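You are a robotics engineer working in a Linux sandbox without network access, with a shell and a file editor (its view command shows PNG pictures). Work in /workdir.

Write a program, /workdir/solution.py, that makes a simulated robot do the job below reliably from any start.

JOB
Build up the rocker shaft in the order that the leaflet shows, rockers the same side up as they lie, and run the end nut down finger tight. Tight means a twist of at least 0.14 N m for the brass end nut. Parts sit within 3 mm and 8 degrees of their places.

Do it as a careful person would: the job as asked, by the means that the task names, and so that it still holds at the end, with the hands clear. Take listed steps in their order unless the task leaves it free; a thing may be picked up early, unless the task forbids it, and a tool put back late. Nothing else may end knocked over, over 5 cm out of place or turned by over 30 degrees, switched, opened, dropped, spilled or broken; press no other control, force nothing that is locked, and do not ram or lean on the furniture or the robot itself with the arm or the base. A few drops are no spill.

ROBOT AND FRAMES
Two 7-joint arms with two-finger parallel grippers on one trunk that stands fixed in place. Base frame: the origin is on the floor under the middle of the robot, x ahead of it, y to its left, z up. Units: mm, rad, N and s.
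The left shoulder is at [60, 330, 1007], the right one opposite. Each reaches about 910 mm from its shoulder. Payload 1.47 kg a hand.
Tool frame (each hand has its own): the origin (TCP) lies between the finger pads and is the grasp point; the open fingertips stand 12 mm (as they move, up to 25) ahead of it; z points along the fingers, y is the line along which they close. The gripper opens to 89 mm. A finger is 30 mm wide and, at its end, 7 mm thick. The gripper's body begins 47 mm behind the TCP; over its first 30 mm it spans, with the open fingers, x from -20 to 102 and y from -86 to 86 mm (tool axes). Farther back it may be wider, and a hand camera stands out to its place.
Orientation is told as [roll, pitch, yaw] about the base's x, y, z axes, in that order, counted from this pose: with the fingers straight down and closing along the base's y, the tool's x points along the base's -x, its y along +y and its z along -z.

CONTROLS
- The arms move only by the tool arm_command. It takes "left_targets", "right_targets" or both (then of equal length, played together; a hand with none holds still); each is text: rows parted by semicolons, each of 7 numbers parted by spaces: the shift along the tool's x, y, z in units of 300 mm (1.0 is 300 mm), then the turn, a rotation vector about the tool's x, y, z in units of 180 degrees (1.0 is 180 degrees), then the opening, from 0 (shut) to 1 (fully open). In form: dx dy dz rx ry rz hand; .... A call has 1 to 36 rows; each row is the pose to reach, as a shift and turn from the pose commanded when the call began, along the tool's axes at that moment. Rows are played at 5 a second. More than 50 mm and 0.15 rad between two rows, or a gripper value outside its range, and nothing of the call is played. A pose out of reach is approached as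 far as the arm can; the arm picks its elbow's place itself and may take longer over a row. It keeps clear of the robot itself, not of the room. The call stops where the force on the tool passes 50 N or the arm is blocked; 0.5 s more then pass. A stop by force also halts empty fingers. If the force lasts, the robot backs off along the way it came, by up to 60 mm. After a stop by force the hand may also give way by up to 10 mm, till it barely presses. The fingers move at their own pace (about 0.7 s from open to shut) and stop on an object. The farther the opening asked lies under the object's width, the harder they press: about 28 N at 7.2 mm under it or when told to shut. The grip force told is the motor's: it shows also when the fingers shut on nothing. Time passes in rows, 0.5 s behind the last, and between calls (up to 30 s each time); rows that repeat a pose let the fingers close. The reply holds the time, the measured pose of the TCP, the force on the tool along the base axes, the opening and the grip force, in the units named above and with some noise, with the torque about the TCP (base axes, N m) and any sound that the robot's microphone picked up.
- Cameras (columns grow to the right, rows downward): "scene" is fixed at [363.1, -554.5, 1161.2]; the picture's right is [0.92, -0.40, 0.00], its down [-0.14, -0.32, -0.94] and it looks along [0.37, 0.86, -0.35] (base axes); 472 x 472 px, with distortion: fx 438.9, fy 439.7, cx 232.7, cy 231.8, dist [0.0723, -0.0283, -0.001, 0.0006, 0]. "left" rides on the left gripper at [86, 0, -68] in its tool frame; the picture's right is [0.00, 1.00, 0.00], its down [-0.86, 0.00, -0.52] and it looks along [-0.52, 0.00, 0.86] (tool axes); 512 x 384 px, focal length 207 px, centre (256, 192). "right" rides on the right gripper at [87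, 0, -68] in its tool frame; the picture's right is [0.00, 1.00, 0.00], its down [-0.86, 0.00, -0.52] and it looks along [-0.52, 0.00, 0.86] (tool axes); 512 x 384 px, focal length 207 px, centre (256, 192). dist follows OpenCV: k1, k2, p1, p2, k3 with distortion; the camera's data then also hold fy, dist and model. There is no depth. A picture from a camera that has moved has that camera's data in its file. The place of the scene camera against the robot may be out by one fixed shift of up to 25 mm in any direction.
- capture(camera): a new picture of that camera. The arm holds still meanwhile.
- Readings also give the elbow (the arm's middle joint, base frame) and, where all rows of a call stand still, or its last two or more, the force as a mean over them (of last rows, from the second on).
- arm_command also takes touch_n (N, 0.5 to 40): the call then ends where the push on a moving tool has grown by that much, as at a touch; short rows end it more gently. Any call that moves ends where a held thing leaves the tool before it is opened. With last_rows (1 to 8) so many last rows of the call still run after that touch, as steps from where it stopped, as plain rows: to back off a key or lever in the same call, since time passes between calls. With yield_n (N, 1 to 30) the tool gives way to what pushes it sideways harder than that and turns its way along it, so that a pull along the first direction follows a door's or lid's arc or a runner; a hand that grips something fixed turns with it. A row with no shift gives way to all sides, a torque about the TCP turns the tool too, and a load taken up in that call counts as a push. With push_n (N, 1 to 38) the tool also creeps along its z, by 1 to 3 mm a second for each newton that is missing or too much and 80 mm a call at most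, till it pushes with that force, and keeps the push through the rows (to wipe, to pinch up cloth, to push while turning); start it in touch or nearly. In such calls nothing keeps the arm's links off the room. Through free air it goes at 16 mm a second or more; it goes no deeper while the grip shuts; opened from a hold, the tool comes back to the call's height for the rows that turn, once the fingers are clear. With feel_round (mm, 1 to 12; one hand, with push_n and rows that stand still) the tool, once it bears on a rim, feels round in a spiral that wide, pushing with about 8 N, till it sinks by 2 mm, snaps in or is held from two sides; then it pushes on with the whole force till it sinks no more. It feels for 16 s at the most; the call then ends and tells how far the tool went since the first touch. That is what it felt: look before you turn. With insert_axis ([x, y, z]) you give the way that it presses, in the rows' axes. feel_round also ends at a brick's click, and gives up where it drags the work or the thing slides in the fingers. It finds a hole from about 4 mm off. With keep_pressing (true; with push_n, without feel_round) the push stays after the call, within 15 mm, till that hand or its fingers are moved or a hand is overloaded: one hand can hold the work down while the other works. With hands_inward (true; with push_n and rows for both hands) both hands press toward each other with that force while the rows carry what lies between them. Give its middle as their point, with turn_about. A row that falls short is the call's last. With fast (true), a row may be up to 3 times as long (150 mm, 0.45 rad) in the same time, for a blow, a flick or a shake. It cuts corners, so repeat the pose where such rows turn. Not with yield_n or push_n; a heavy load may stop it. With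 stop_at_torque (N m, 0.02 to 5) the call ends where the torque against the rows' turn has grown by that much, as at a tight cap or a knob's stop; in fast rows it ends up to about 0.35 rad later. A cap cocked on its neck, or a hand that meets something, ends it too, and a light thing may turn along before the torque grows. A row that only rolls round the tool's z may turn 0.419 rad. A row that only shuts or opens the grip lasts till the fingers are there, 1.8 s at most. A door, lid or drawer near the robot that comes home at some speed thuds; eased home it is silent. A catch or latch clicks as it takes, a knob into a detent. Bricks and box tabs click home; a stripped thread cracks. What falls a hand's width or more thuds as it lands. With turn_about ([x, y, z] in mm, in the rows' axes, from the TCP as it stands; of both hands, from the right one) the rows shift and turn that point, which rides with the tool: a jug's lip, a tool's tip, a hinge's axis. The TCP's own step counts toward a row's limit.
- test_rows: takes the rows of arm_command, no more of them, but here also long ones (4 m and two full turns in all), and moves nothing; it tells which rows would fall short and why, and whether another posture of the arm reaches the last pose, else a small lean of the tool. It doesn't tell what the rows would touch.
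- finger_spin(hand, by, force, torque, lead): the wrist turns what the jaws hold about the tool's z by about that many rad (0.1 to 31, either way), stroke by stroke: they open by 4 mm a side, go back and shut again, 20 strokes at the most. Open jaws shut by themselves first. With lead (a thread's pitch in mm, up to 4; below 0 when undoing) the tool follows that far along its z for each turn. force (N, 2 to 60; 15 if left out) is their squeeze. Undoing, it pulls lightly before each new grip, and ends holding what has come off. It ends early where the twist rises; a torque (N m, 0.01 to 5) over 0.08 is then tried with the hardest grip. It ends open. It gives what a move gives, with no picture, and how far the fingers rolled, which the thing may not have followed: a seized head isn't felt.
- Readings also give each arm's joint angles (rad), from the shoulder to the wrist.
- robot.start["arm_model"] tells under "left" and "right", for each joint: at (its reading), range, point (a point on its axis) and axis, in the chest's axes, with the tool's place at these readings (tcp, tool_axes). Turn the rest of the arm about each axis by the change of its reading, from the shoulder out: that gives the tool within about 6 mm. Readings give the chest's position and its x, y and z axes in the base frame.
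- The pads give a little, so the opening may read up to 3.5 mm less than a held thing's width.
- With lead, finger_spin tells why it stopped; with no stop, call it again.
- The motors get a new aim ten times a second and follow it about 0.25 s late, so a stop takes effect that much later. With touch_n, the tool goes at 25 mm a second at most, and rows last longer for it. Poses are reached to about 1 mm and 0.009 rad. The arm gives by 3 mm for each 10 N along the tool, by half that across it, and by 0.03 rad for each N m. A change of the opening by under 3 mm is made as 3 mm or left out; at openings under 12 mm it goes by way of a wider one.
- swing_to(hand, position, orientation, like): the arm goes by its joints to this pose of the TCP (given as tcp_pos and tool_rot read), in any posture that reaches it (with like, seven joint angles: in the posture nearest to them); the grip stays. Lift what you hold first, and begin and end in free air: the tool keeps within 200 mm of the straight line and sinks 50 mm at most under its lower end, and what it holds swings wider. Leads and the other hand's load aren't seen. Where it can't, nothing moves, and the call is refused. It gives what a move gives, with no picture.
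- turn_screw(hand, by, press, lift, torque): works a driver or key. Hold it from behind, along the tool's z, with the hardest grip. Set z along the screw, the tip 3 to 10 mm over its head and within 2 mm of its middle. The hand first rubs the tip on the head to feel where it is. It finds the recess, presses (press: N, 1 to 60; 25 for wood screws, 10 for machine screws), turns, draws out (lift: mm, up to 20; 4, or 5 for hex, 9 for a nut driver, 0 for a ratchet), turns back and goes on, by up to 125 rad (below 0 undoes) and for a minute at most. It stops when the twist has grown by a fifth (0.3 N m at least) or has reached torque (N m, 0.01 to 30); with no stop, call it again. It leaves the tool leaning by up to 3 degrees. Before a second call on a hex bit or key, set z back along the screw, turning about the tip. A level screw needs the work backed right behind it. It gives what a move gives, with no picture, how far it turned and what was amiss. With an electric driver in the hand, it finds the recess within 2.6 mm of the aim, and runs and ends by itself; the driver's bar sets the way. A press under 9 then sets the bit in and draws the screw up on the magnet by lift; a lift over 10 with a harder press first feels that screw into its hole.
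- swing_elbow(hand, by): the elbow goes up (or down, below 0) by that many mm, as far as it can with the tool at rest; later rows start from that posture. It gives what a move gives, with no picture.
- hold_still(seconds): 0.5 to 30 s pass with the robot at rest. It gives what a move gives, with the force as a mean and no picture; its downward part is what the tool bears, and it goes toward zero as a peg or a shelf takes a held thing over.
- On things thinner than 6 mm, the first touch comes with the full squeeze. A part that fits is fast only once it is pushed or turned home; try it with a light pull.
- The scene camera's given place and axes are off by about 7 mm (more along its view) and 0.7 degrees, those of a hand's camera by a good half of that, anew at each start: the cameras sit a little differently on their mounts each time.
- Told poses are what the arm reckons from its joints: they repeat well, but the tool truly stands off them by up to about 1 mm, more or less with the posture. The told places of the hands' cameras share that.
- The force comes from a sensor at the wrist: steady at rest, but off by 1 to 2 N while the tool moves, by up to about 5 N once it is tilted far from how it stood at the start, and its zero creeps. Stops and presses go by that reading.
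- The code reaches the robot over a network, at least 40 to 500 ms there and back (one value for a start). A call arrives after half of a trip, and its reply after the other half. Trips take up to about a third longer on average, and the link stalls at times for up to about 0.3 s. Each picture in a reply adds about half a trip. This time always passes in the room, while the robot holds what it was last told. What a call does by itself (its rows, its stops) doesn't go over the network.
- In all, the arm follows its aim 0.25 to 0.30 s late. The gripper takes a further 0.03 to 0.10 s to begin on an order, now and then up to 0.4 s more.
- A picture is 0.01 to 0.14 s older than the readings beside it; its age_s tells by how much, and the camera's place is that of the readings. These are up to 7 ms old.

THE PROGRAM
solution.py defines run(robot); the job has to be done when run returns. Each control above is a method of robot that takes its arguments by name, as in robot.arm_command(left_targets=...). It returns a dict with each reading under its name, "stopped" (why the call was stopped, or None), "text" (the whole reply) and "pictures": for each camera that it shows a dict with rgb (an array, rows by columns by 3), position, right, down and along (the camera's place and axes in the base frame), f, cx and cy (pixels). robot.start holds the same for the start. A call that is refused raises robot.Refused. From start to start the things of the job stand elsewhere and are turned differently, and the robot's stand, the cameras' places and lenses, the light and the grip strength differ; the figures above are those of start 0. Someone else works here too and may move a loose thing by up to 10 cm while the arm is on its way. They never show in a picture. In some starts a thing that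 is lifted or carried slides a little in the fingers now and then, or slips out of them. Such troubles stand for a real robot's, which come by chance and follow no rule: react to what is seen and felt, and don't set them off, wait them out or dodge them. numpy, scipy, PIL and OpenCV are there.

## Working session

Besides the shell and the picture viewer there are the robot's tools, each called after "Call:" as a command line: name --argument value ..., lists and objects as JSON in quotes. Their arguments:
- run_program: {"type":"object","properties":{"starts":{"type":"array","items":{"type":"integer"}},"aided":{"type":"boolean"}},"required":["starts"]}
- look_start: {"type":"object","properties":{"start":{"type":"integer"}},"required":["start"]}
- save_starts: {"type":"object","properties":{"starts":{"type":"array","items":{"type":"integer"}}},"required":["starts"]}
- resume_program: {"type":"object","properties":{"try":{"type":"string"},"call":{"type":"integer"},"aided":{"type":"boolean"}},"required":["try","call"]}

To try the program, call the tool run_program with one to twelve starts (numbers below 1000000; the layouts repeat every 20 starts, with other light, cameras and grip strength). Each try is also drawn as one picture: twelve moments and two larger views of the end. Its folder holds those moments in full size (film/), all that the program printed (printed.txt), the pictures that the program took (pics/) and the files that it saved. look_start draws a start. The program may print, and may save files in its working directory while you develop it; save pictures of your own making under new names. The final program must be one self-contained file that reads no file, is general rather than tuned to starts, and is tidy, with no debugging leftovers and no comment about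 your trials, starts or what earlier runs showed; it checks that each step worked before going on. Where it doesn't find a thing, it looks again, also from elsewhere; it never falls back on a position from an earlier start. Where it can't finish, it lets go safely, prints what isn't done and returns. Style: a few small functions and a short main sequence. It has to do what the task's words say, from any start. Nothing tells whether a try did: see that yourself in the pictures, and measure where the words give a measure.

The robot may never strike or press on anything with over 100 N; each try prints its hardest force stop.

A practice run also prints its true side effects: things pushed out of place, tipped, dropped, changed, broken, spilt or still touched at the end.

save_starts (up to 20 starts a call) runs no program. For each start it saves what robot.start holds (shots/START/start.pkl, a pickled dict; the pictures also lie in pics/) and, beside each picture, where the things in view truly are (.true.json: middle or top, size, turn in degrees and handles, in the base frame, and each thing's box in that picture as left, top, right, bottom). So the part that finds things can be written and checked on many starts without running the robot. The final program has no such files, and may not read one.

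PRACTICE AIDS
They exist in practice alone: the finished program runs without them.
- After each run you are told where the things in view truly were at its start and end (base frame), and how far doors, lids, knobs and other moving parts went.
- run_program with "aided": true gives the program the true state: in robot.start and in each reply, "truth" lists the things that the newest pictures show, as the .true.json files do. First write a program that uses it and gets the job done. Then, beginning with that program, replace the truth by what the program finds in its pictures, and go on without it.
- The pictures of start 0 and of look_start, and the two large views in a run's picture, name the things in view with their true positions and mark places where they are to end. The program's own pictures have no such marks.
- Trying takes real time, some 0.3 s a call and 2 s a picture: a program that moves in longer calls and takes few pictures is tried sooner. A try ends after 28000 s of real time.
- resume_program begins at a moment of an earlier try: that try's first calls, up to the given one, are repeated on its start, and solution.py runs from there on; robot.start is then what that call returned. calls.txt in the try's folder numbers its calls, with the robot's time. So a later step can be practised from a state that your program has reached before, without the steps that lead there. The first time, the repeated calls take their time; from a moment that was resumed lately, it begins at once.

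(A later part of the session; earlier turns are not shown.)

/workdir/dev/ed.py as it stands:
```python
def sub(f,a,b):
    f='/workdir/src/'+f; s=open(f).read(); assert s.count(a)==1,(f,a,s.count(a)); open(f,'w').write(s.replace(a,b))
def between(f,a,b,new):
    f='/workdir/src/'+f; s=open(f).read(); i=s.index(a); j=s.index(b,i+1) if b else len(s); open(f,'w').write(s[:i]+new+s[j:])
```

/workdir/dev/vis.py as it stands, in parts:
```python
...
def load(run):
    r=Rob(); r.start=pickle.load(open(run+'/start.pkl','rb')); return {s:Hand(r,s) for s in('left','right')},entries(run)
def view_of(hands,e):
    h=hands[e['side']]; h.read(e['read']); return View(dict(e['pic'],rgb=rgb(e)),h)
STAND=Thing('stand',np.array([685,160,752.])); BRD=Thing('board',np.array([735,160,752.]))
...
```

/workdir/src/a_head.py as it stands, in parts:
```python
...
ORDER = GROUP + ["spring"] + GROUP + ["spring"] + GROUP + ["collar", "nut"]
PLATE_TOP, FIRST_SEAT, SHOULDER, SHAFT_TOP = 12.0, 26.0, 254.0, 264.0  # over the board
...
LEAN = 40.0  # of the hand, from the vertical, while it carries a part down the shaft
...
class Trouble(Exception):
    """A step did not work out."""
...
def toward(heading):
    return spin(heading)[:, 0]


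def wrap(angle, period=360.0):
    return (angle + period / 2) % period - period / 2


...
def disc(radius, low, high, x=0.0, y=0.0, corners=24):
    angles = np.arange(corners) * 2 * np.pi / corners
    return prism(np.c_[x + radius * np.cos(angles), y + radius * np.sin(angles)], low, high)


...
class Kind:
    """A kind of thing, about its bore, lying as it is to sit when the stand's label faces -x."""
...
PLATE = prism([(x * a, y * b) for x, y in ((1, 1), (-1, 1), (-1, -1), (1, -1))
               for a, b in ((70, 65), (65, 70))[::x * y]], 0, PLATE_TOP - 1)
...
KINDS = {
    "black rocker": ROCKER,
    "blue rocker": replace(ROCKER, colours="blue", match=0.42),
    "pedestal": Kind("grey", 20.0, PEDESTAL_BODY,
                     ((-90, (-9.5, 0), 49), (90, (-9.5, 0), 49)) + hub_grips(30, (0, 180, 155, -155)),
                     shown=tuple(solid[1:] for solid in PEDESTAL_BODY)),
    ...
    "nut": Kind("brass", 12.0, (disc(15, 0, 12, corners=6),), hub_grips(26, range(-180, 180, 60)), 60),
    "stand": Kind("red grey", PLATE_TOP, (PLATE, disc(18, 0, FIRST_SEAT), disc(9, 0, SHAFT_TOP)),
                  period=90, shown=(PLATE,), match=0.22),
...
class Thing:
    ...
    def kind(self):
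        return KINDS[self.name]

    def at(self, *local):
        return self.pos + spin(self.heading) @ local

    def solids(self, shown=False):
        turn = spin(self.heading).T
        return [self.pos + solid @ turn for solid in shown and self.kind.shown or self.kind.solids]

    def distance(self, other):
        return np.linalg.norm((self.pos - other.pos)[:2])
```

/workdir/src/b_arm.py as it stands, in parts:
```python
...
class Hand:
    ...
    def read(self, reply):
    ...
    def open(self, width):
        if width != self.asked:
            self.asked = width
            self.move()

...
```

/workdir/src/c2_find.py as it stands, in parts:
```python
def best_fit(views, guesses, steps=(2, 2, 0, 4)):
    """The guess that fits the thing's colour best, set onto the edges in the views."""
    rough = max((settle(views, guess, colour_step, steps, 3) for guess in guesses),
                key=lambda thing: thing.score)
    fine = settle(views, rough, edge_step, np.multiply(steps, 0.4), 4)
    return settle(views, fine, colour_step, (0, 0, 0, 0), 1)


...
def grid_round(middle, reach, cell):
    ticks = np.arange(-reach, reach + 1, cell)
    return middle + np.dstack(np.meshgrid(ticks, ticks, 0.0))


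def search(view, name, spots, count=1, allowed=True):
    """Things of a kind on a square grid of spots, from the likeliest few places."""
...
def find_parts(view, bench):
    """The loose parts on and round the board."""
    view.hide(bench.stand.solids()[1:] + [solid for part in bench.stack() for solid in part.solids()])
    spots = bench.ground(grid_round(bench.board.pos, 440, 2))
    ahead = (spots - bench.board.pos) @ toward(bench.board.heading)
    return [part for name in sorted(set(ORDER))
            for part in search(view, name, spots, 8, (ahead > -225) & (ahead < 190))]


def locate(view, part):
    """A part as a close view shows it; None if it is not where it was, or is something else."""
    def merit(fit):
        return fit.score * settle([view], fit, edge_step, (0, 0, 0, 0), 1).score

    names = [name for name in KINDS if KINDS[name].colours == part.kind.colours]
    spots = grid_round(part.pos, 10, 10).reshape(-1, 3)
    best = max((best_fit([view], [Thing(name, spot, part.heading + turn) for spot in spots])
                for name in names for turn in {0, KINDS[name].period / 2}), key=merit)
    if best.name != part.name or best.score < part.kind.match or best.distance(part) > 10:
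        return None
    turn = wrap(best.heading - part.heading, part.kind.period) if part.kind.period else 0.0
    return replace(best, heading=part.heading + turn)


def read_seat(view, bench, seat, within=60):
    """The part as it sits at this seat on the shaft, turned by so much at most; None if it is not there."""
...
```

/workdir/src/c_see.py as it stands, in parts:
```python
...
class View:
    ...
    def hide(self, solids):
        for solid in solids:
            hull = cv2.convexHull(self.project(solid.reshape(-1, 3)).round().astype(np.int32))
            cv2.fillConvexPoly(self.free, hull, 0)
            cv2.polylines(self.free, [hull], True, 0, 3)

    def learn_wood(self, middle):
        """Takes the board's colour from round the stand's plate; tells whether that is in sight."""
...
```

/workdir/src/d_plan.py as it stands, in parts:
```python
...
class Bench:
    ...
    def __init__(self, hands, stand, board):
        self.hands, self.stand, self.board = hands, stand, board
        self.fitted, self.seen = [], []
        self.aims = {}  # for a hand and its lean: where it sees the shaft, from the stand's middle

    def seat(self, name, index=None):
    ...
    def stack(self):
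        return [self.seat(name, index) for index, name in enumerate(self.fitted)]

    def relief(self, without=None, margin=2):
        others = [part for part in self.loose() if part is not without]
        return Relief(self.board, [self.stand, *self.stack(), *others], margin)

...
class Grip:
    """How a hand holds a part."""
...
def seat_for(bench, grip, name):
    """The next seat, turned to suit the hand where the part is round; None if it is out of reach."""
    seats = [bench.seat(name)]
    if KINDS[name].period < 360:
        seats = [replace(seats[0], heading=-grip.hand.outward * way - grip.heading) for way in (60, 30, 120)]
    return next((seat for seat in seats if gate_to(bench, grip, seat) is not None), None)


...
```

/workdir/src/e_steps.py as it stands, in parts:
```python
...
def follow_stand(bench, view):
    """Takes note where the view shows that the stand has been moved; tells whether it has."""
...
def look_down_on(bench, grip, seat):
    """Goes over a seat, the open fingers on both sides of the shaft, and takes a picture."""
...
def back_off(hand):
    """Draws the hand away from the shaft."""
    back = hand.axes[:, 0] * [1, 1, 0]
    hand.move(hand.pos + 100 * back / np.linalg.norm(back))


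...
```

```bash
cd /workdir; cat src/e_steps.py
```

```text
# ---------------------------------------------------------------- looking round

def park(bench, hand):
    """Draws a hand back in front of its shoulder."""
    if np.linalg.norm(hand.pos - hand.home) > 20:
        travel(bench, hand, hand.rest)


def go(bench, hand, joints):
    """Brings one arm to a posture with the other one out of its way."""
    for other in bench.hands:
        if other is not hand:
            park(bench, other)
    travel(bench, hand, joints)


def find_work(hands):
    """Looks ahead with both hands till the stand and its board are found."""
    for inward, lean in ((40, 30), (10, 30), (60, 10), (20, 0), (40, 20)):
        for hand in hands:
            hand.swing(hand.posture(hand.home, -inward * hand.outward, lean))
        views = [hand.look() for hand in hands]
        stand = find_stand(views)
        board = stand and find_board(views, stand)
        if board:
            bench = Bench(hands, stand, board)
            with suppress(Trouble):
                measure_stand(bench)
                return bench
            withdraw(bench)
    raise Trouble("the stand was not found")


def follow_stand(bench, view):
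    """Takes note where the view shows that the stand has been moved; tells whether it has."""
    old = bench.stand
    for new in search(view, "stand", grid_round(old.pos, 200, 4)):
        turn = wrap(new.heading - old.heading, 90)
        if new.distance(old) > 9 or abs(turn) > 4:
            bench.stand = replace(new, heading=old.heading + turn)
            bench.aims.clear()
    return bench.stand is not old


def survey(bench, hand, attempt):
    """Looks over the hand's side of the board, from another place at each attempt."""
    lookouts = [(-75, 240, 248), (-140, 200, 240), (-100, 320, 200)]
    joints = [hand.posture(bench.board.at(x, y * hand.outward, z), bench.board.heading - 90 * hand.outward, 5)
              for x, y, z in np.roll(lookouts, -attempt, 0)]
    go(bench, hand, next((found for found in joints if found is not None), None))
    hand.open(hand.FULL_OPENING)
    view = hand.look()
    follow_stand(bench, view)
    bench.seen = ([part for part in bench.seen if bench.side_of(part) is not hand]
                  + [part for part in find_parts(view, bench) if bench.side_of(part) is hand])


def look_down_on(bench, grip, seat):
    """Goes over a seat, the open fingers on both sides of the shaft, and takes a picture."""
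    hand = grip.hand
    go(bench, hand, gate_to(bench, grip, seat))
    hand.open(grip.width + 20)
    pos, axes = grip.pose(seat)
    hand.move(pos + HOVER * UP, axes)
    return hand.look()


def back_off(hand):
    """Draws the hand away from the shaft."""
    back = hand.axes[:, 0] * [1, 1, 0]
    hand.move(hand.pos + 100 * back / np.linalg.norm(back))


def measure_stand(bench):
    """Sets the stand's place, height and heading right from a close look with each hand."""
    fits = []
    for hand in bench.hands:
        grip = Grip(hand, 0, (0, 0), 60, LEAN)
        view = look_down_on(bench, grip, seat_for(bench, grip, "collar"))
        back_off(hand)
        view.hide(bench.stand.solids()[1:])
        fits.append(best_fit([view], [bench.stand], (3, 3, 3, 1)))
        if fits[-1].score < bench.stand.kind.match:
            raise Trouble("the stand is not where it was")
    pos = np.mean([fit.pos for fit in fits], 0)
    bench.stand = Thing("stand", pos, np.mean([fit.heading for fit in fits]))
    bench.board = replace(bench.board, pos=np.r_[bench.board.pos[:2], pos[2]])
    bench.aims = {(hand, LEAN): (fit.pos - pos) * [1, 1, 0] for hand, fit in zip(bench.hands, fits)}
    print("STAND", [(fit.pos, fit.heading, fit.score) for fit in fits])


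def take_aim(bench, grip, name):
    """Looks at the shaft just as the hand looks at a loose part, so that its errors cancel."""
    view = look_down_on(bench, grip, seat_for(bench, grip, name))
    back_off(grip.hand)
    if bench.fitted:
        top = read_seat(view, bench, bench.stack()[-1])
    else:
        top = next(iter(search(view, "stand", grid_round(bench.stand.pos, 160, 4))), None)
    if top is None:
        raise Trouble("the shaft is not where it was")
    bench.aims[grip.hand, grip.lean] = (top.pos - bench.stand.pos) * [1, 1, 0]
    print("AIM", bench.aims[grip.hand, grip.lean], top.score)


# ---------------------------------------------------------------- taking parts

def let_go(hand, width):
    hand.grip = None
    hand.open(width)
    hand.move(hand.pos + HOVER * UP)


def close_on(grip, part, to=0.0):
    """Comes down round a part and shuts the fingers; tells whether nothing was felt in the way."""
    hand = grip.hand
    pos, axes = grip.pose(part)
    hand.open(grip.width + grip.play)
    hand.move(pos + 35 * UP, axes)
    for _ in range(2):
        if hand.move(pos, axes, step=4, touch_n=5) or hand.pos[2] < pos[2] + (3 if grip.carries else 7):
            hand.open(to)
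            miss = hand.pos - pos
            ahead = miss @ toward(part.heading + grip.heading)
            hand.grip = replace(grip, slack=(grip.slack[0] + ahead, grip.slack[1] + miss[2]))
            hand.load = part
            return True
    return False


def look_closely(bench, part, grip, hover):
    """Brings the open hand over a loose part; returns the part as it is seen from there."""
    go(bench, grip.hand, hover)
    grip.hand.open(grip.width + grip.play)
    found = locate(grip.hand.look(), part)
    bench.forget(part)
    if found is None:
        raise Trouble(f"the {part.name} is not where it was")
    print("FOUND", found.name, found.pos, found.heading, found.score, grip.heading, grip.lean, grip.play, grip.slack)
    bench.seen.append(found)
    return found


def pick_up(bench, part, grip):
    """Takes a loose part and lifts it, drawing it out from under the stack first where it lies close."""
    hand, gap = grip.hand, part.distance(bench.stand)
    if not close_on(grip, part) or not hand.holds_true():
        let_go(hand, grip.width + grip.play)
        raise Trouble(f"the {part.name} did not come between the fingers")
    bench.forget(part)
    if gap < 90:
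        hand.move(hand.pos + (part.pos - bench.stand.pos) * [1, 1, 0] * (90 / gap - 1) + 5 * UP, touch_n=8)
    hand.move(hand.pos + HOVER * UP)
    hand.check_hold()


def lay_down(bench, hand):
    """Sets the held part down on a clear place of the board."""
    grip = hand.grip
    plan = free_place(bench, grip, hand.load, hand.joints)
    place, hover = plan or (hand.load, grip.hover(hand.load, bench.relief(), hand.joints))
    travel(bench, hand, hover)
    pos, axes = grip.pose(place)
    hand.move(pos + 30 * UP, axes)
    hand.move(pos - 3 * UP, axes, step=3, touch_n=4)
    let_go(hand, grip.width + grip.play)
    bench.seen.append(place)


def empty_hands(bench):
    for hand in bench.hands:
        if hand.grip and hand.width > 4:
            with suppress(Trouble):
                lay_down(bench, hand)
        elif hand.grip:
            hand.grip = None
            hand.open(45)


def withdraw(bench):
    empty_hands(bench)
    for hand in bench.hands:
        with suppress(Trouble):
            park(bench, hand)


def fetch(bench, name, attempt):
    """Picks up a part of this kind, ready for the shaft; returns the hand that holds it."""
    sides = {bench.side_of(part) for part in bench.loose(name)}
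    for hand in bench.hands:
        if hand in sides or not sides or attempt > 1:
            survey(bench, hand, attempt)
    for _ in range(5):
        part, grip, hover = choose(bench, name)
        if grip.carries and (grip.hand, grip.lean) not in bench.aims:
            take_aim(bench, grip, name)
        found = look_closely(bench, part, grip, hover)
        if abs(found.heading - part.heading) < 12 and grip.hover(found, bench.relief(found), hover) is not None:
            pick_up(bench, found, grip)
            if grip.carries:
                return grip.hand
            lay_down(bench, grip.hand)
    raise Trouble(f"the {name} lies awkwardly")


# ---------------------------------------------------------------- fitting parts

def bring_over_shaft(bench, hand):
    """Holds the part just over the shaft's end; returns its seat as this hand sees it."""
    grip = replace(hand.grip, slack=(0, 0))
    seat = seat_for(bench, grip, hand.load.name)
    travel(bench, hand, seat and gate_to(bench, grip, seat))
    hand.check_hold()
    if follow_stand(bench, hand.look()):
        raise Trouble("the stand has been moved")
    seat = replace(seat, pos=seat.pos + bench.aims[hand, grip.lean])
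    hand.move(*hand.grip.pose(bench.over_shaft(seat)))
    return seat


def slide_on(bench, hand, seat):
    """Feels the held part onto the shaft and carries it down; tells whether it got to its seat."""
    def level():
        return hand.pos[2] - low[2] + bottom

    def sink(to, **options):
        hand.move(np.r_[aim, low[2] + to - bottom], axes, **options)

    low, axes = hand.grip.pose(seat)
    aim, bottom = low[:2], seat.pos[2] - bench.stand.pos[2]
    for radius in (4, 6, 8):
        if hand.holds() and level() > SHOULDER - 6:
            sink(max(bottom, SHOULDER - 16), step=2.5, touch_n=3)
        if hand.holds() and level() > SHOULDER - 6:
            hand.feel_down(radius)
            aim = hand.pos[:2]
    for _ in range(3):
        if hand.holds() and bottom + 1.5 < level() <= SHOULDER - 6:
            sink(bottom + 0.5, step=6, touch_n=8)
    return level() < min(bottom + 8, SHOULDER - 9)


def lift_off(bench, hand, seat):
    """Draws the held part back up and off the shaft; tells whether it came."""
    pos, axes = hand.grip.pose(bench.over_shaft(seat))
    for _ in range(3):
        if hand.holds() and hand.move(np.r_[hand.pos[:2], pos[2] + 8], axes, step=6, touch_n=8):
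            back_off(hand)
            return True
    return False


def inspect(bench, grip, seat):
    """Lets go at the seat and looks down on it; returns the part as it sits there, if it does."""
    hand = grip.hand
    hand.grip = None
    hand.open(grip.width + 14)
    pos, axes = grip.pose(seat)
    if hand.pos[2] > pos[2] + HOVER:
        hand.move(pos + HOVER * UP, axes, step=6, touch_n=6)
    else:
        hand.move(np.r_[hand.pos[:2], pos[2] + HOVER], axes)
    part = read_seat(hand.look(), bench, seat)
    back_off(hand)
    if part:
        print("SEATED", part.name, part.pos - seat.pos, part.heading - seat.heading, part.score)
    return part


def misturn(bench, part):
    return wrap(bench.stand.heading - part.heading) if part.kind.period else 0.0


def straighten(bench, part):
    """Turns the top part toward its heading; returns it as it sits then, None if the seat is felt bare."""
    def turned(part):
        return replace(part, heading=part.heading + np.clip(misturn(bench, part), -40, 40))

    for grip in grips(bench, part, [LEAN], [14]):
        if not grip.point[1] and all(gate_to(bench, grip, it) is not None for it in (part, turned(part))):
            hand = grip.hand
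            part = read_seat(look_down_on(bench, grip, part), bench, part, within=0) or part
            bare = close_on(grip, part, to=grip.width - 9) and hand.width < grip.width - 6
            if hand.holds_true():
                pos, axes = hand.grip.pose(turned(part))
                hand.move(pos + 0.5 * UP, axes)
                part = turned(part)
            part = inspect(bench, grip, part) or part
            return None if bare else part
    return part


def fit_part(bench, hand):
    """Puts the held part on the shaft, turned as the leaflet shows."""
    grip, name = hand.grip, hand.load.name
    seat = bring_over_shaft(bench, hand)
    carried = slide_on(bench, hand, seat)
    if not carried and lift_off(bench, hand, seat):
        del bench.aims[hand, LEAN]
        raise Trouble(f"the {name} did not go down the shaft")
    part = inspect(bench, grip, seat)
    if carried and part:
        bench.aims[hand, LEAN] += (part.pos - seat.pos) / 2
    else:
        part = straighten(bench, part or seat)
    for _ in range(6):
        if part and abs(misturn(bench, part)) > 4:
            part = straighten(bench, part)
    if not part:
        raise Trouble(f"the {name} fell beside the shaft")


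def run_down(hand, seat):
    """Sets the held nut on the thread and turns it down; tells whether it has come up tight."""
    low, axes = hand.grip.pose(seat)
    hand.move(low + 4 * UP, axes, step=1.5, touch_n=3)
    rise = hand.pos[2] - low[2]
    print("TOUCH", hand.pos - low)
    for _ in range(8):
        if hand.width < hand.grip.width - 3 or rise > SHAFT_TOP - SHOULDER + 2.3:
            break
        rolled, tight = hand.screw(10)
        rise -= THREAD_PITCH * rolled / (2 * np.pi)
        print("SPIN rolled", rolled, tight, rise, hand.pos - low, hand.width)
        if tight:
            return rise < 4
        hand.move(low + max(rise, 0.5) * UP)
    return False


def fit_nut(bench, hand):
    """Runs the held nut down finger tight."""
    grip = hand.grip
    seat = bring_over_shaft(bench, hand)
    if not run_down(hand, seat):
        hand.open(0)
        if lift_off(bench, hand, seat):
            raise Trouble("the nut did not take the thread")
        inspect(bench, grip, seat)
        raise Trouble("the nut is not tight")
    if not inspect(bench, grip, seat):
        raise Trouble("the nut is not on the shaft")


def add_part(bench, name):
    """Fetches the next part and fits it, trying anew where that goes wrong."""
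    for attempt in range(10):
        try:
            (fit_nut if name == "nut" else fit_part)(bench, fetch(bench, name, attempt))
            bench.fitted.append(name)
            return
        except Trouble as trouble:
            print(f"{trouble}; trying again")
            empty_hands(bench)
    raise Trouble(f"the {name} could not be fitted")


def run(robot):
    bench = None
    try:
        bench = find_work([Hand(robot, side) for side in ("left", "right")])
        for name in ORDER:
            add_part(bench, name)
        print("The rocker shaft is built up and its nut is tight.")
    except (Trouble, robot.Refused) as trouble:
        left = ORDER[len(bench.fitted):] if bench else ORDER
        print(f"Not done: {trouble}. Still to be fitted: {', '.join(left)}.")
    if bench:
        withdraw(bench)
```

```bash
cd /workdir; cat dev/v9.py; echo ------; cat dev/vis.py; echo -----; cat dev/v2.py; echo -----; cat dev/rec.py; echo ----; cat dev/build.sh; cat dev/ed.py
```

```text
exec(open('dev/vis.py').read())
KINDS['foot']=Kind('grey',1.0,(disc(17.5,0,1),),period=0,match=0.3)
ims=[]
for run in sorted(sum((glob.glob(a) for a in sys.argv[1:]),[])):
    hands,L=load(run)
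    E=[e for e in L if 'find_work' in e['who']]
    V=[view_of(hands,e) for e in E]
    st=find_stand(V[:2]); fits=[]
    for v in V[-2:]:
        free=v.free.copy(); v.hide(st.solids()[1:])
        fits.append(best_fit([v],[replace(st,pos=st.pos+d) for d in product((-9,0,9),repeat=3)],(2.5,2.5,2.5,0.5))); v.free=free
    pos=np.mean([f.pos for f in fits],0); b=Bench(None,Thing('stand',pos),None); out=[]
    for v,f in zip(V[-2:],fits):
        foot=Thing('foot',pos+25*UP); g=read_seat(v,b,foot)
        ims.append(draw(v,[g or foot],2,45))
        # error of the same hand on its loose parts
        errs=[]
        for e in L:
            if 'look_closely' in e['who'] and e['side']==v.hand.side and len(errs)<2:
                p=Thing(*e['things']['part']); T=[t for t in true_things(e['truth']) if t.name==p.name and t.distance(p)<10]
                q=locate(view_of(hands,e),replace(p,pos=np.r_[p.pos[:2],pos[2]]))
                if T and q: errs.append((q.pos-T[0].pos)[:2])
        out.append('plate %s foot %s %.2f parts %s |'%(np.round(f.pos-STAND.pos,1),g and np.round((g.pos-STAND.pos)[:2],1),g.score if g else 0,np.round(np.mean(errs,0),1) if errs else ''))
    print(run[-11:],*out)
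sheet(ims[:24],8,'v/a.png')
------
import sys,time; sys.path.insert(0,'dev')
from data import *
for f in ('a_head','b_arm','c_see','c2_find','d_plan'): exec(open(f'src/{f}.py').read())
src=open('dev/stub.py').read(); exec(src[src.index('TNAME'):src.index('def find_work')])
np.set_printoptions(precision=2,suppress=True,linewidth=170)
class Rob: pass
def load(run):
    r=Rob(); r.start=pickle.load(open(run+'/start.pkl','rb')); return {s:Hand(r,s) for s in('left','right')},entries(run)
def view_of(hands,e):
    h=hands[e['side']]; h.read(e['read']); return View(dict(e['pic'],rgb=rgb(e)),h)
STAND=Thing('stand',np.array([685,160,752.])); BRD=Thing('board',np.array([735,160,752.]))
def draw(view,things,sc=3,crop=None):
    im=cv2.resize(np.clip(view.rgb*1.3,0,255).astype(np.uint8),None,fx=sc,fy=sc,interpolation=cv2.INTER_CUBIC)
    for t in things:
        for p in view.project(outline(view,t.solids(True))[0]): cv2.circle(im,tuple(((p+.5)*sc).astype(int)),1,(0,255,0),-1)
    if crop:
        c=np.clip(view.project(things[0].pos+[0,0,8]),crop,[511-crop,383-crop]).astype(int); im=im[(c[1]-crop)*sc:(c[1]+crop)*sc,(c[0]-crop)*sc:(c[0]+crop)*sc]
    return np.rot90(im,2)[...,::-1]
def sheet(ims,cols,fn):
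    ims=ims+[ims[0]*0]*(-len(ims)%cols); cv2.imwrite(fn,np.vstack([np.hstack(ims[i:i+cols]) for i in range(0,len(ims),cols)]))
def set_wood(hands,L):
    for e in L:
        if 'survey' in e['who'] and hands[e['side']].wood is None:
            v=view_of(hands,e); g=np.array(list(product(range(-130,131,10),range(-300,301,10),[0])))+BRD.pos; u=v.project(g)
            hands[e['side']].wood=np.median(sample(v.logs,u)[sample(v.free,u)>.9],0)
-----
exec(open('dev/vis.py').read())
rng=np.random.default_rng(0)
for run in sorted(sum((glob.glob(a) for a in sys.argv[1:]),[])):
    hands,L=load(run)
    E=[e for e in L if 'find_work' in e['who']]
    V=[view_of(hands,e) for e in E]; t0=time.time()
    st=find_stand(V[:2]); t1=time.time()-t0
    out=[]
    for v in V[-2:]:
        for k in range(2):
            s=replace(STAND,pos=STAND.pos+(st.pos-STAND.pos if k==0 else rng.normal(size=3)*8))
            v=view_of(hands,E[len(E)-2+V[-2:].index(v)]) if 0 else v
            free=v.free.copy(); v.hide(s.solids()[1:])
            way=(s.pos-v.eye)/np.linalg.norm(s.pos-v.eye)
            f=best_fit([v],[replace(s,pos=s.pos+d) for d in product((-9,0,9),repeat=3)],(2.5,2.5,2.5,0.5)); v.free=free
            out.append('%s %.2f'%(np.round(f.pos-STAND.pos).astype(int),f.score))
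    print(run[-11:],np.round(st.pos-STAND.pos),"%.1f %.2f %.1fs"%(st.heading,st.score,t1),*out)
-----
# ---- recorder
import pickle, sys, traceback
class Recorder:
    def __init__(s): s.log=[]; s.truth=None; s.n=0; s.t=0
    def bind(s, robot): s.robot=robot; s.start=robot.start; s.Refused=robot.Refused; s.last=robot.start; s.truth=robot.start.get('truth'); pickle.dump(robot.start,open('start.pkl','wb')); return s
    def __getattr__(s, name):
        def call(**kw):
            s.n+=1
            who='>'.join(f.name for f in traceback.extract_stack()[:-1] if f.name not in('call','run','<module>','real_run','move','look','fit_part','_run_module_as_main','_run_code'))[-60:]
            try: r=getattr(s.robot,name)(**kw)
            except s.Refused as e:
                print('   #%d %s REFUSED %s'%(s.n,who,e)); raise
            if r.get('truth') is not None: s.truth=r['truth']
            if name=='capture':
                fr=sys._getframe(2); loc={k:(v.name,v.pos,v.heading) for k,v in fr.f_locals.items() if isinstance(v,Thing)}
                b=fr.f_locals.get('bench')
                s.log.append(dict(n=s.n,who=who,side=kw['camera'],pic={k:v for k,v in r['pictures'][kw['camera']].items() if k!='rgb'},read={k:v for k,v in s.last.items() if k not in('pictures','truth','text')},truth=r.get('truth'),things=loc,fitted=list(b.fitted) if b else []))
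                pickle.dump(s.log,open('log.pkl','wb')); print('   #%d %s picture'%(s.n,who))
            else:
                s.last=r; side=kw.get('hand') or ('left' if 'left_targets' in kw else 'right')
                snd=[l for l in r['text'].split('\n') if 'heard' in l]
                print('   #%d t%.0f %s %s %s p%s w%.1f F%s q%s %s %s'%(s.n,r['t'],who,side[0],name[:5],np.round(r[side+'_tcp_pos'],1).tolist(),r[side+'_width'],np.round(r[side+'_wrist_force'],1).tolist(),np.round(r[side+'_joint angles'],1).tolist(),r['stopped'] or '',snd or ''))
            return r
        return call
REC=Recorder()
real_run=run
def run(robot):
    try: real_run(REC.bind(robot))
    except Exception: traceback.print_exc(file=sys.stdout)
    print('end t',REC.last['t'],' '*2500)
----
#!/bin/bash
cd /workdir; cat src/a_head.py src/b_arm.py src/c_see.py src/c2_find.py src/d_plan.py src/e_steps.py "$@" > solution.py; python -c "import ast;ast.parse(open('/workdir/solution.py').read())"
def sub(f,a,b):
    f='/workdir/src/'+f; s=open(f).read(); assert s.count(a)==1,(f,a,s.count(a)); open(f,'w').write(s.replace(a,b))
def between(f,a,b,new):
    f='/workdir/src/'+f; s=open(f).read(); i=s.index(a); j=s.index(b,i+1) if b else len(s); open(f,'w').write(s[:i]+new+s[j:])
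```

```bash
cd /workdir; sed -i 's/disc(17.5,0,1)/disc(19.8,0,1)/' dev/v9.py; time python dev/v9.py 'runs/019_*' 2>&1 | cut -c1-220
```

```text
019_start12 plate [ 1.  -1.2 -0.8] foot [ 0.9 -0.6] 0.45 parts [ 1. -2.] | plate [ 0.2  0.7 -1.3] foot [-0.1 -0.3] 0.43 parts [-0.5 -0. ] |
019_start16 plate [ 0.4 -3.5 -1.4] foot [ 0.2 -1.4] 0.40 parts [ 0.4 -2.8] | plate [-0.4 -1.6 -0.5] foot [-0.3 -0.7] 0.48 parts [-0.  -1.1] |
019_start18 plate [ 0.4 -1.1 -0.6] foot [ 0.7 -0.6] 0.41 parts [ 0.1 -1.9] | plate [-0.5  5.2 -1.8] foot [-0.5  1.2] 0.58 parts [-0.4  1.7] |
019_start19 plate [ 1.5 -2.   0.3] foot [ 1.6 -1. ] 0.42 parts [ 0.6 -1. ] | plate [-0.9  2.1 -0.7] foot [-0.8  0.5] 0.52 parts [-0.8  1.4] |
019_start20 plate [-0.1 -0.7 -0.6] foot [-0.3  0.7] 0.43 parts [-0.1  0.4] | plate [1.2 1.4 0.9] foot [1.1 0.7] 0.60 parts [0.4 1.8] |
019_start21 plate [ 0.8 -2.3 -0.5] foot [ 0.7 -1.1] 0.42 parts [ 0.6 -1.4] | plate [-0.2  0.7 -0.6] foot [ 0. -0.] 0.50 parts [-0.7  0.2] |
019_start22 plate [ 1.1 -1.3 -1.1] foot [ 0.9 -0.3] 0.45 parts [ 1.5 -1.5] | plate [ 0.3  0.8 -0.8] foot [-0.1  0.1] 0.49 parts [1.  1.9] |
019_start24 plate [1.7 0.8 0. ] foot [1.9 1. ] 0.57 parts [0.5 0.7] | plate [-0.1 -0.5 -1.1] foot [-0.5 -1.4] 0.46 parts [-0.2 -0.4] |
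019_start25 plate [-0.2 -2.3 -0.6] foot [-0.2 -0.7] 0.51 parts [ 0.4 -1.2] | plate [1.6 0.6 0.4] foot [ 1.3 -0.2] 0.52 parts [1.1 0.9] |
019_start26 plate [ 4.5 -6.4 -2.9] foot [ 1.7 -4.6] 0.59 parts [ 0.3 -3.3] | plate [ 0.2  5.6 -1.7] foot [0.7 1.4] 0.37 parts  |
019_start27 plate [ 2.6 -0.5  3. ] foot [ 2.9 -1.8] 0.59 parts [ 1.6 -0.3] | plate [-0.3  6.  -1.1] foot [-0.8 -0.2] 0.43 parts  |
/019_start3 plate [-0.6 -1.3 -0.6] foot [-0.2 -0.4] 0.46 parts [ 0.4 -0.9] | plate [-0.1  0.2 -1. ] foot [-0.2 -0.6] 0.55 parts [-0.4  0.5] |
real	0m28.843s
user	0m28.796s
sys	0m0.340s
```

View /workdir/v/a.png

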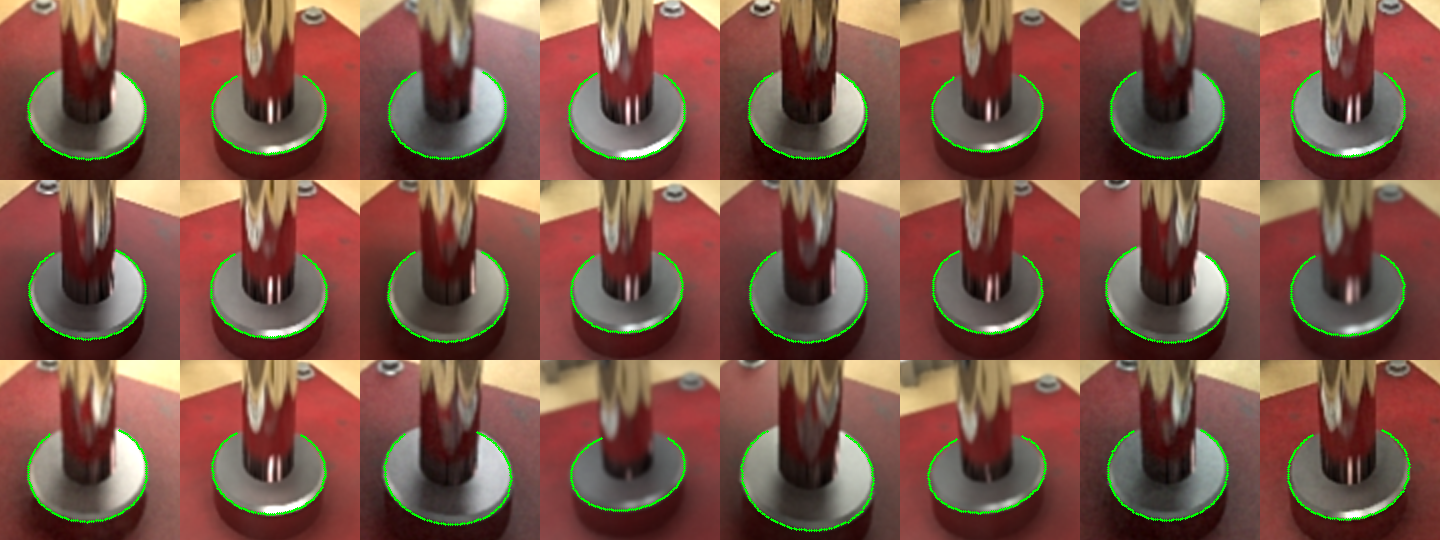

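```bash
cd /workdir; cat dev/v4.py; ls runs | sed 's/_start.*//' | sort | uniq -c; nproc
```

```text
exec(open('dev/vis.py').read())
for run in sorted(sum((glob.glob(a) for a in sys.argv[1:]),[])):
    hands,L=load(run)
    for e in L[:2]: view_of(hands,e).learn_wood(STAND.pos)
    out={}
    for e in L:
        k='survey' if 'survey' in e['who'] else 'gate' if 'bring_over' in e['who'] else None
        if not k: continue
        v=view_of(hands,e); f=search(v,'stand',grid_round(STAND.pos,200,4))
        out.setdefault(k+e['side'][0],[]).append((f[0].distance(STAND),abs(wrap(f[0].heading,90)),f[0].score,e['n']) if f else (0,0,0,e['n']))
    print(run[-11:],' '.join('%s n%d miss%d d%.0f/%.0f(#%d) h%.1f |'%(k,len(a),(np.array(a)[:,2]==0).sum(),np.median(np.array(a)[:,0]),max(a)[0],max(a)[3],np.array(a)[:,1].max()) for k,a in sorted(out.items())))
      1 002
      1 003
      1 004
      2 005
      6 006
      4 007
      2 008
      8 009
      1 010
      1 011
      4 012
      6 013
      1 014
      1 015
      1 016
      6 017
      1 018
     12 019
2
```

```bash
cd /workdir; cat > /tmp/e1.py <<'EOF'
exec(open('/workdir/dev/ed.py').read())
sub('a_head.py','''    "stand": Kind("red grey", PLATE_TOP, (PLATE, disc(18, 0, FIRST_SEAT), disc(9, 0, SHAFT_TOP)),''','''    "foot": Kind("grey", 1.0, (disc(19.8, 0, 1),), period=0, match=0.3),
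    "stand": Kind("red grey", PLATE_TOP, (PLATE, disc(20, 0, FIRST_SEAT), disc(9, 0, SHAFT_TOP)),''')
sub('c2_find.py','names = [name for name in KINDS if','names = [name for name in set(ORDER) if')
sub('c2_find.py','''    view.hide(bench.stand.solids()[1:] + [solid for part in bench.stack() for solid in part.solids()])
''','''    view.hide(bench.column())
''')
sub('d_plan.py','''    def relief(self, without''','''    def top(self):
        return self.stack()[-1] if self.fitted else Thing("foot", self.stand.at(0, 0, FIRST_SEAT - 1))

    def column(self):
        """The solids of the shaft and of all that is on it."""
        return self.stand.solids()[1:] + [solid for part in self.stack() for solid in part.solids()]

    def relief(self, without''')
sub('d_plan.py','''        self.fitted, self.seen = [], []
''','''        self.fitted, self.seen = [], []
        self.measured = False  # whether the stand's place is known from close by
''')
between('e_steps.py','def follow_stand','def survey','''def follow_stand(bench, view):
    """Takes note where the view shows that the stand has been moved; tells whether it has."""
    old = bench.stand
    here = best_fit([view], [old], (2, 2, 0, 1))
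    for new in search(view, "stand", grid_round(old.pos, 200, 4)):
        turn = wrap(new.heading - old.heading, 90)
        if new.score > 1.15 * here.score and (new.distance(old) > 9 or abs(turn) > 4):
            bench.stand, bench.measured = replace(new, heading=old.heading + turn), False
    return bench.stand is not old


''')
between('e_steps.py','def measure_stand','# ------','''def measure_stand(bench):
    """Sets the stand's place and heading right, at first also its height, from a look with each hand."""
    free, fits = np.array([1, 1, not bench.fitted]), []
    guesses = [replace(bench.stand, pos=bench.stand.pos + shift)
               for shift in np.unique(free * list(product((-9, 0, 9), repeat=3)), axis=0)]
    for hand in bench.hands:
        view = look_at_shaft(bench, Grip(hand, 0, (0, 0), 60, LEAN), "collar")
        view.hide(bench.column())
        fits.append(best_fit([view], guesses, (*2.5 * free, 0.5)))
    print("STAND", [(fit.pos, fit.heading, fit.score) for fit in fits])
    if min(fit.score for fit in fits) < bench.stand.kind.match or np.ptp([fit.pos for fit in fits], 0).max() > 14:
        raise Trouble("the stand is not where it was")
    pos = np.mean([fit.pos for fit in fits], 0)
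    bench.measured = np.linalg.norm(pos - bench.stand.pos) < 8
    bench.stand, bench.aims = Thing("stand", pos, np.mean([fit.heading for fit in fits])), {}
    bench.board = replace(bench.board, pos=np.r_[bench.board.pos[:2], pos[2]])


def take_aim(bench, grip, name):
    """Looks at the shaft just as the hand looks at a loose part, so that its errors cancel."""
    top = read_seat(look_at_shaft(bench, grip, name), bench, bench.top())
    if top is None:
        bench.measured = False
        raise Trouble("the shaft is not where it was")
    bench.aims[grip.hand, grip.lean] = (top.pos - bench.stand.pos) * [1, 1, 0]
    print("AIM", bench.aims[grip.hand, grip.lean], top.score)


''')
sub('e_steps.py','''def measure_stand(bench):''','''def look_at_shaft(bench, grip, name):
    """A picture from over the seat that a part of this kind would take next."""
    view = look_down_on(bench, grip, seat_for(bench, grip, name))
    back_off(grip.hand)
    return view


def measure_stand(bench):''')
EOF
python /tmp/e1.py
cat > dev/v4.py <<'EOF'
exec(open('dev/vis.py').read())
for run in sorted(sum((glob.glob(a) for a in sys.argv[1:]),[])):
    hands,L=load(run)
    for e in L[:2]: view_of(hands,e).learn_wood(STAND.pos)
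    out={}
    for e in L:
        k='survey' if 'survey' in e['who'] else 'gate' if 'bring_over' in e['who'] else None
        if not k: continue
        v=view_of(hands,e); f=search(v,'stand',grid_round(STAND.pos,200,4)); here=best_fit([v],[STAND],(2,2,0,1))
        # pretend it had been 25 mm off
        off=replace(STAND,pos=STAND.pos+25*toward(e['n']*37)); h2=best_fit([v],[off],(2,2,0,1))
        out.setdefault(k+e['side'][0],[]).append((f[0].distance(STAND),abs(wrap(f[0].heading,90)),f[0].score/here.score,e['n'],f[0].score/max(h2.score,.01)) if f else (0,0,0,e['n'],0))
    print(run[-11:],' '.join('%s n%d miss%d d%.0f/%.0f(r%.2f) h%.1f rmax%.2f det%.2f|'%(k,len(a),(np.array(a)[:,2]==0).sum(),np.median(np.array(a)[:,0]),max(a)[0],max(a)[2],np.array(a)[:,1].max(),np.array(a)[:,2].max(),np.array(a)[:,4].min()) for k,a in sorted(out.items())))
EOF
time python dev/v4.py 'runs/019_*' 2>&1 | cut -c1-260
```

```text
019_start12 gatel n5 miss0 d2/3(r1.00) h0.4 rmax1.02 det2.88| gater n4 miss0 d1/1(r0.96) h0.2 rmax1.00 det1.72| surveyl n17 miss0 d1/15(r0.90) h0.6 rmax0.94 det1.00| surveyr n16 miss0 d1/13(r0.69) h0.2 rmax1.04 det1.07|
019_start16 gatel n7 miss0 d6/7(r1.00) h0.4 rmax1.01 det1.18| gater n6 miss0 d4/6(r1.01) h1.0 rmax1.02 det2.64| surveyl n8 miss0 d5/6(r0.98) h0.4 rmax1.01 det1.66| surveyr n9 miss0 d5/5(r1.00) h0.2 rmax1.00 det1.97|
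019_start18 gatel n7 miss0 d2/8(r0.84) h0.4 rmax1.07 det1.16| gater n6 miss0 d3/3(r1.01) h0.2 rmax1.01 det1.57| surveyl n7 miss0 d2/9(r0.98) h0.2 rmax1.01 det1.58| surveyr n9 miss0 d3/3(r0.99) h0.2 rmax1.00 det1.59|
019_start19 gatel n7 miss0 d3/4(r1.00) h0.4 rmax1.01 det1.53| gater n6 miss0 d3/3(r1.00) h0.6 rmax1.00 det1.16| surveyl n7 miss0 d3/4(r0.94) h0.2 rmax0.94 det1.10| surveyr n8 miss0 d1/1(r0.95) h0.6 rmax0.97 det1.77|
019_start20 gatel n7 miss0 d2/6(r1.00) h0.4 rmax1.01 det2.12| gater n6 miss0 d3/3(r1.00) h0.2 rmax1.00 det1.29| surveyl n7 miss0 d3/3(r0.95) h0.2 rmax0.96 det1.71| surveyr n8 miss0 d3/3(r0.99) h0.2 rmax0.99 det1.85|
019_start21 gatel n7 miss0 d2/3(r1.00) h0.4 rmax1.00 det1.19| gater n6 miss0 d3/5(r1.02) h0.8 rmax1.02 det1.34| surveyl n8 miss0 d2/3(r0.91) h0.6 rmax0.92 det1.00| surveyr n8 miss0 d4/5(r0.86) h0.8 rmax0.86 det1.51|
019_start22 gatel n7 miss0 d1/2(r1.00) h0.6 rmax1.01 det1.94| gater n6 miss0 d2/2(r1.01) h0.4 rmax1.01 det1.49| surveyl n7 miss0 d2/2(r0.79) h0.4 rmax0.98 det1.60| surveyr n8 miss0 d3/3(r0.99) h0.4 rmax0.99 det1.72|
019_start24 gatel n5 miss0 d2/4(r1.00) h0.2 rmax1.03 det1.03| gater n4 miss0 d3/4(r0.92) h0.6 rmax1.02 det1.48| surveyl n16 miss0 d2/11(r0.62) h0.6 rmax1.08 det1.51| surveyr n14 miss0 d4/5(r0.89) h0.6 rmax0.92 det1.17|
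019_start25 gatel n7 miss0 d2/2(r0.99) h0.4 rmax1.00 det1.22| gater n6 miss0 d2/2(r1.00) h0.4 rmax1.01 det1.52| surveyl n7 miss0 d1/2(r0.96) h0.2 rmax0.96 det1.64| surveyr n8 miss0 d1/2(r0.96) h0.2 rmax0.96 det1.84|
019_start26 surveyl n10 miss0 d1/2(r0.88) h0.4 rmax0.91 det1.47| surveyr n9 miss0 d2/4(r1.00) h0.6 rmax1.00 det1.49|
019_start27 surveyl n10 miss0 d2/2(r0.87) h0.6 rmax0.96 det1.40| surveyr n9 miss0 d2/2(r0.91) h0.4 rmax1.01 det1.46|
/019_start3 gatel n7 miss0 d2/3(r1.00) h0.2 rmax1.01 det1.12| gater n6 miss0 d2/3(r1.00) h0.4 rmax1.00 det1.12| surveyl n7 miss0 d1/2(r0.91) h0.4 rmax1.04 det1.56| surveyr n8 miss0 d3/4(r0.91) h0.2 rmax0.97 det1.58|
real	0m23.533s
user	0m23.265s
sys	0m0.467s
```

```bash
cd /workdir; cat dev/v5.py; python dev/v5.py 'runs/019_*' 'runs/017_*' 2>&1 | cut -c1-200 | head -70
```

```text
# truth timeline of stacked parts' yaw
exec(open('dev/vis.py').read())
for run in sorted(sum((glob.glob(a) for a in sys.argv[1:]),[])):
    prev={}; out=[]
    for e in entries(run):
        for t in e['truth'] or []:
            if t['name'][:3] in('bla','blu','all') and np.hypot(t['centre'][0]-685,t['centre'][1]-160)<14 and t['centre'][2]<1000:
                k=round(t['centre'][2]/6); k=min(prev,key=lambda z:abs(z-t['centre'][2])) if any(abs(z-t['centre'][2])<4 for z in prev) else t['centre'][2]
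                y=t['yaw']+90
                if k in prev and abs(prev[k]-y)>=2: out.append('%s@%d %d>%d #%d %s'%(t['name'][:3],k,prev[k],y,e['n'],e['who'].split('>')[-1]))
                elif k not in prev and abs(y)>=3: out.append('%s@%d first %d #%d'%(t['name'][:3],k,y,e['n']))
                prev[k]=y
    print(run[-11:],out)
/017_start0 []
/017_start1 ['blu@806 first 4 #104']
/017_start2 []
/017_start4 []
/017_start5 ['all@804 0>-8 #79 inspect', 'blu@822 first -33 #79', 'blu@822 -33>-1 #93 inspect', 'blu@904 first 7 #177', 'blu@904 7>-2 #190 inspect']
/017_start6 ['bla@868 first 187 #179']
019_start12 ['bla@950 first -3 #255', 'bla@950 -3>-1 #269 inspect']
019_start16 ['bla@868 first -4 #129']
019_start18 []
019_start19 ['all@968 1>-1 #307 inspect']
019_start20 ['bla@868 first -4 #120']
019_start21 []
019_start22 []
019_start24 []
019_start25 ['bla@786 first -19 #39', 'bla@786 -19>-2 #53 inspect']
019_start26 []
019_start27 []
/019_start3 ['blu@986 -1>7 #271 inspect']
```

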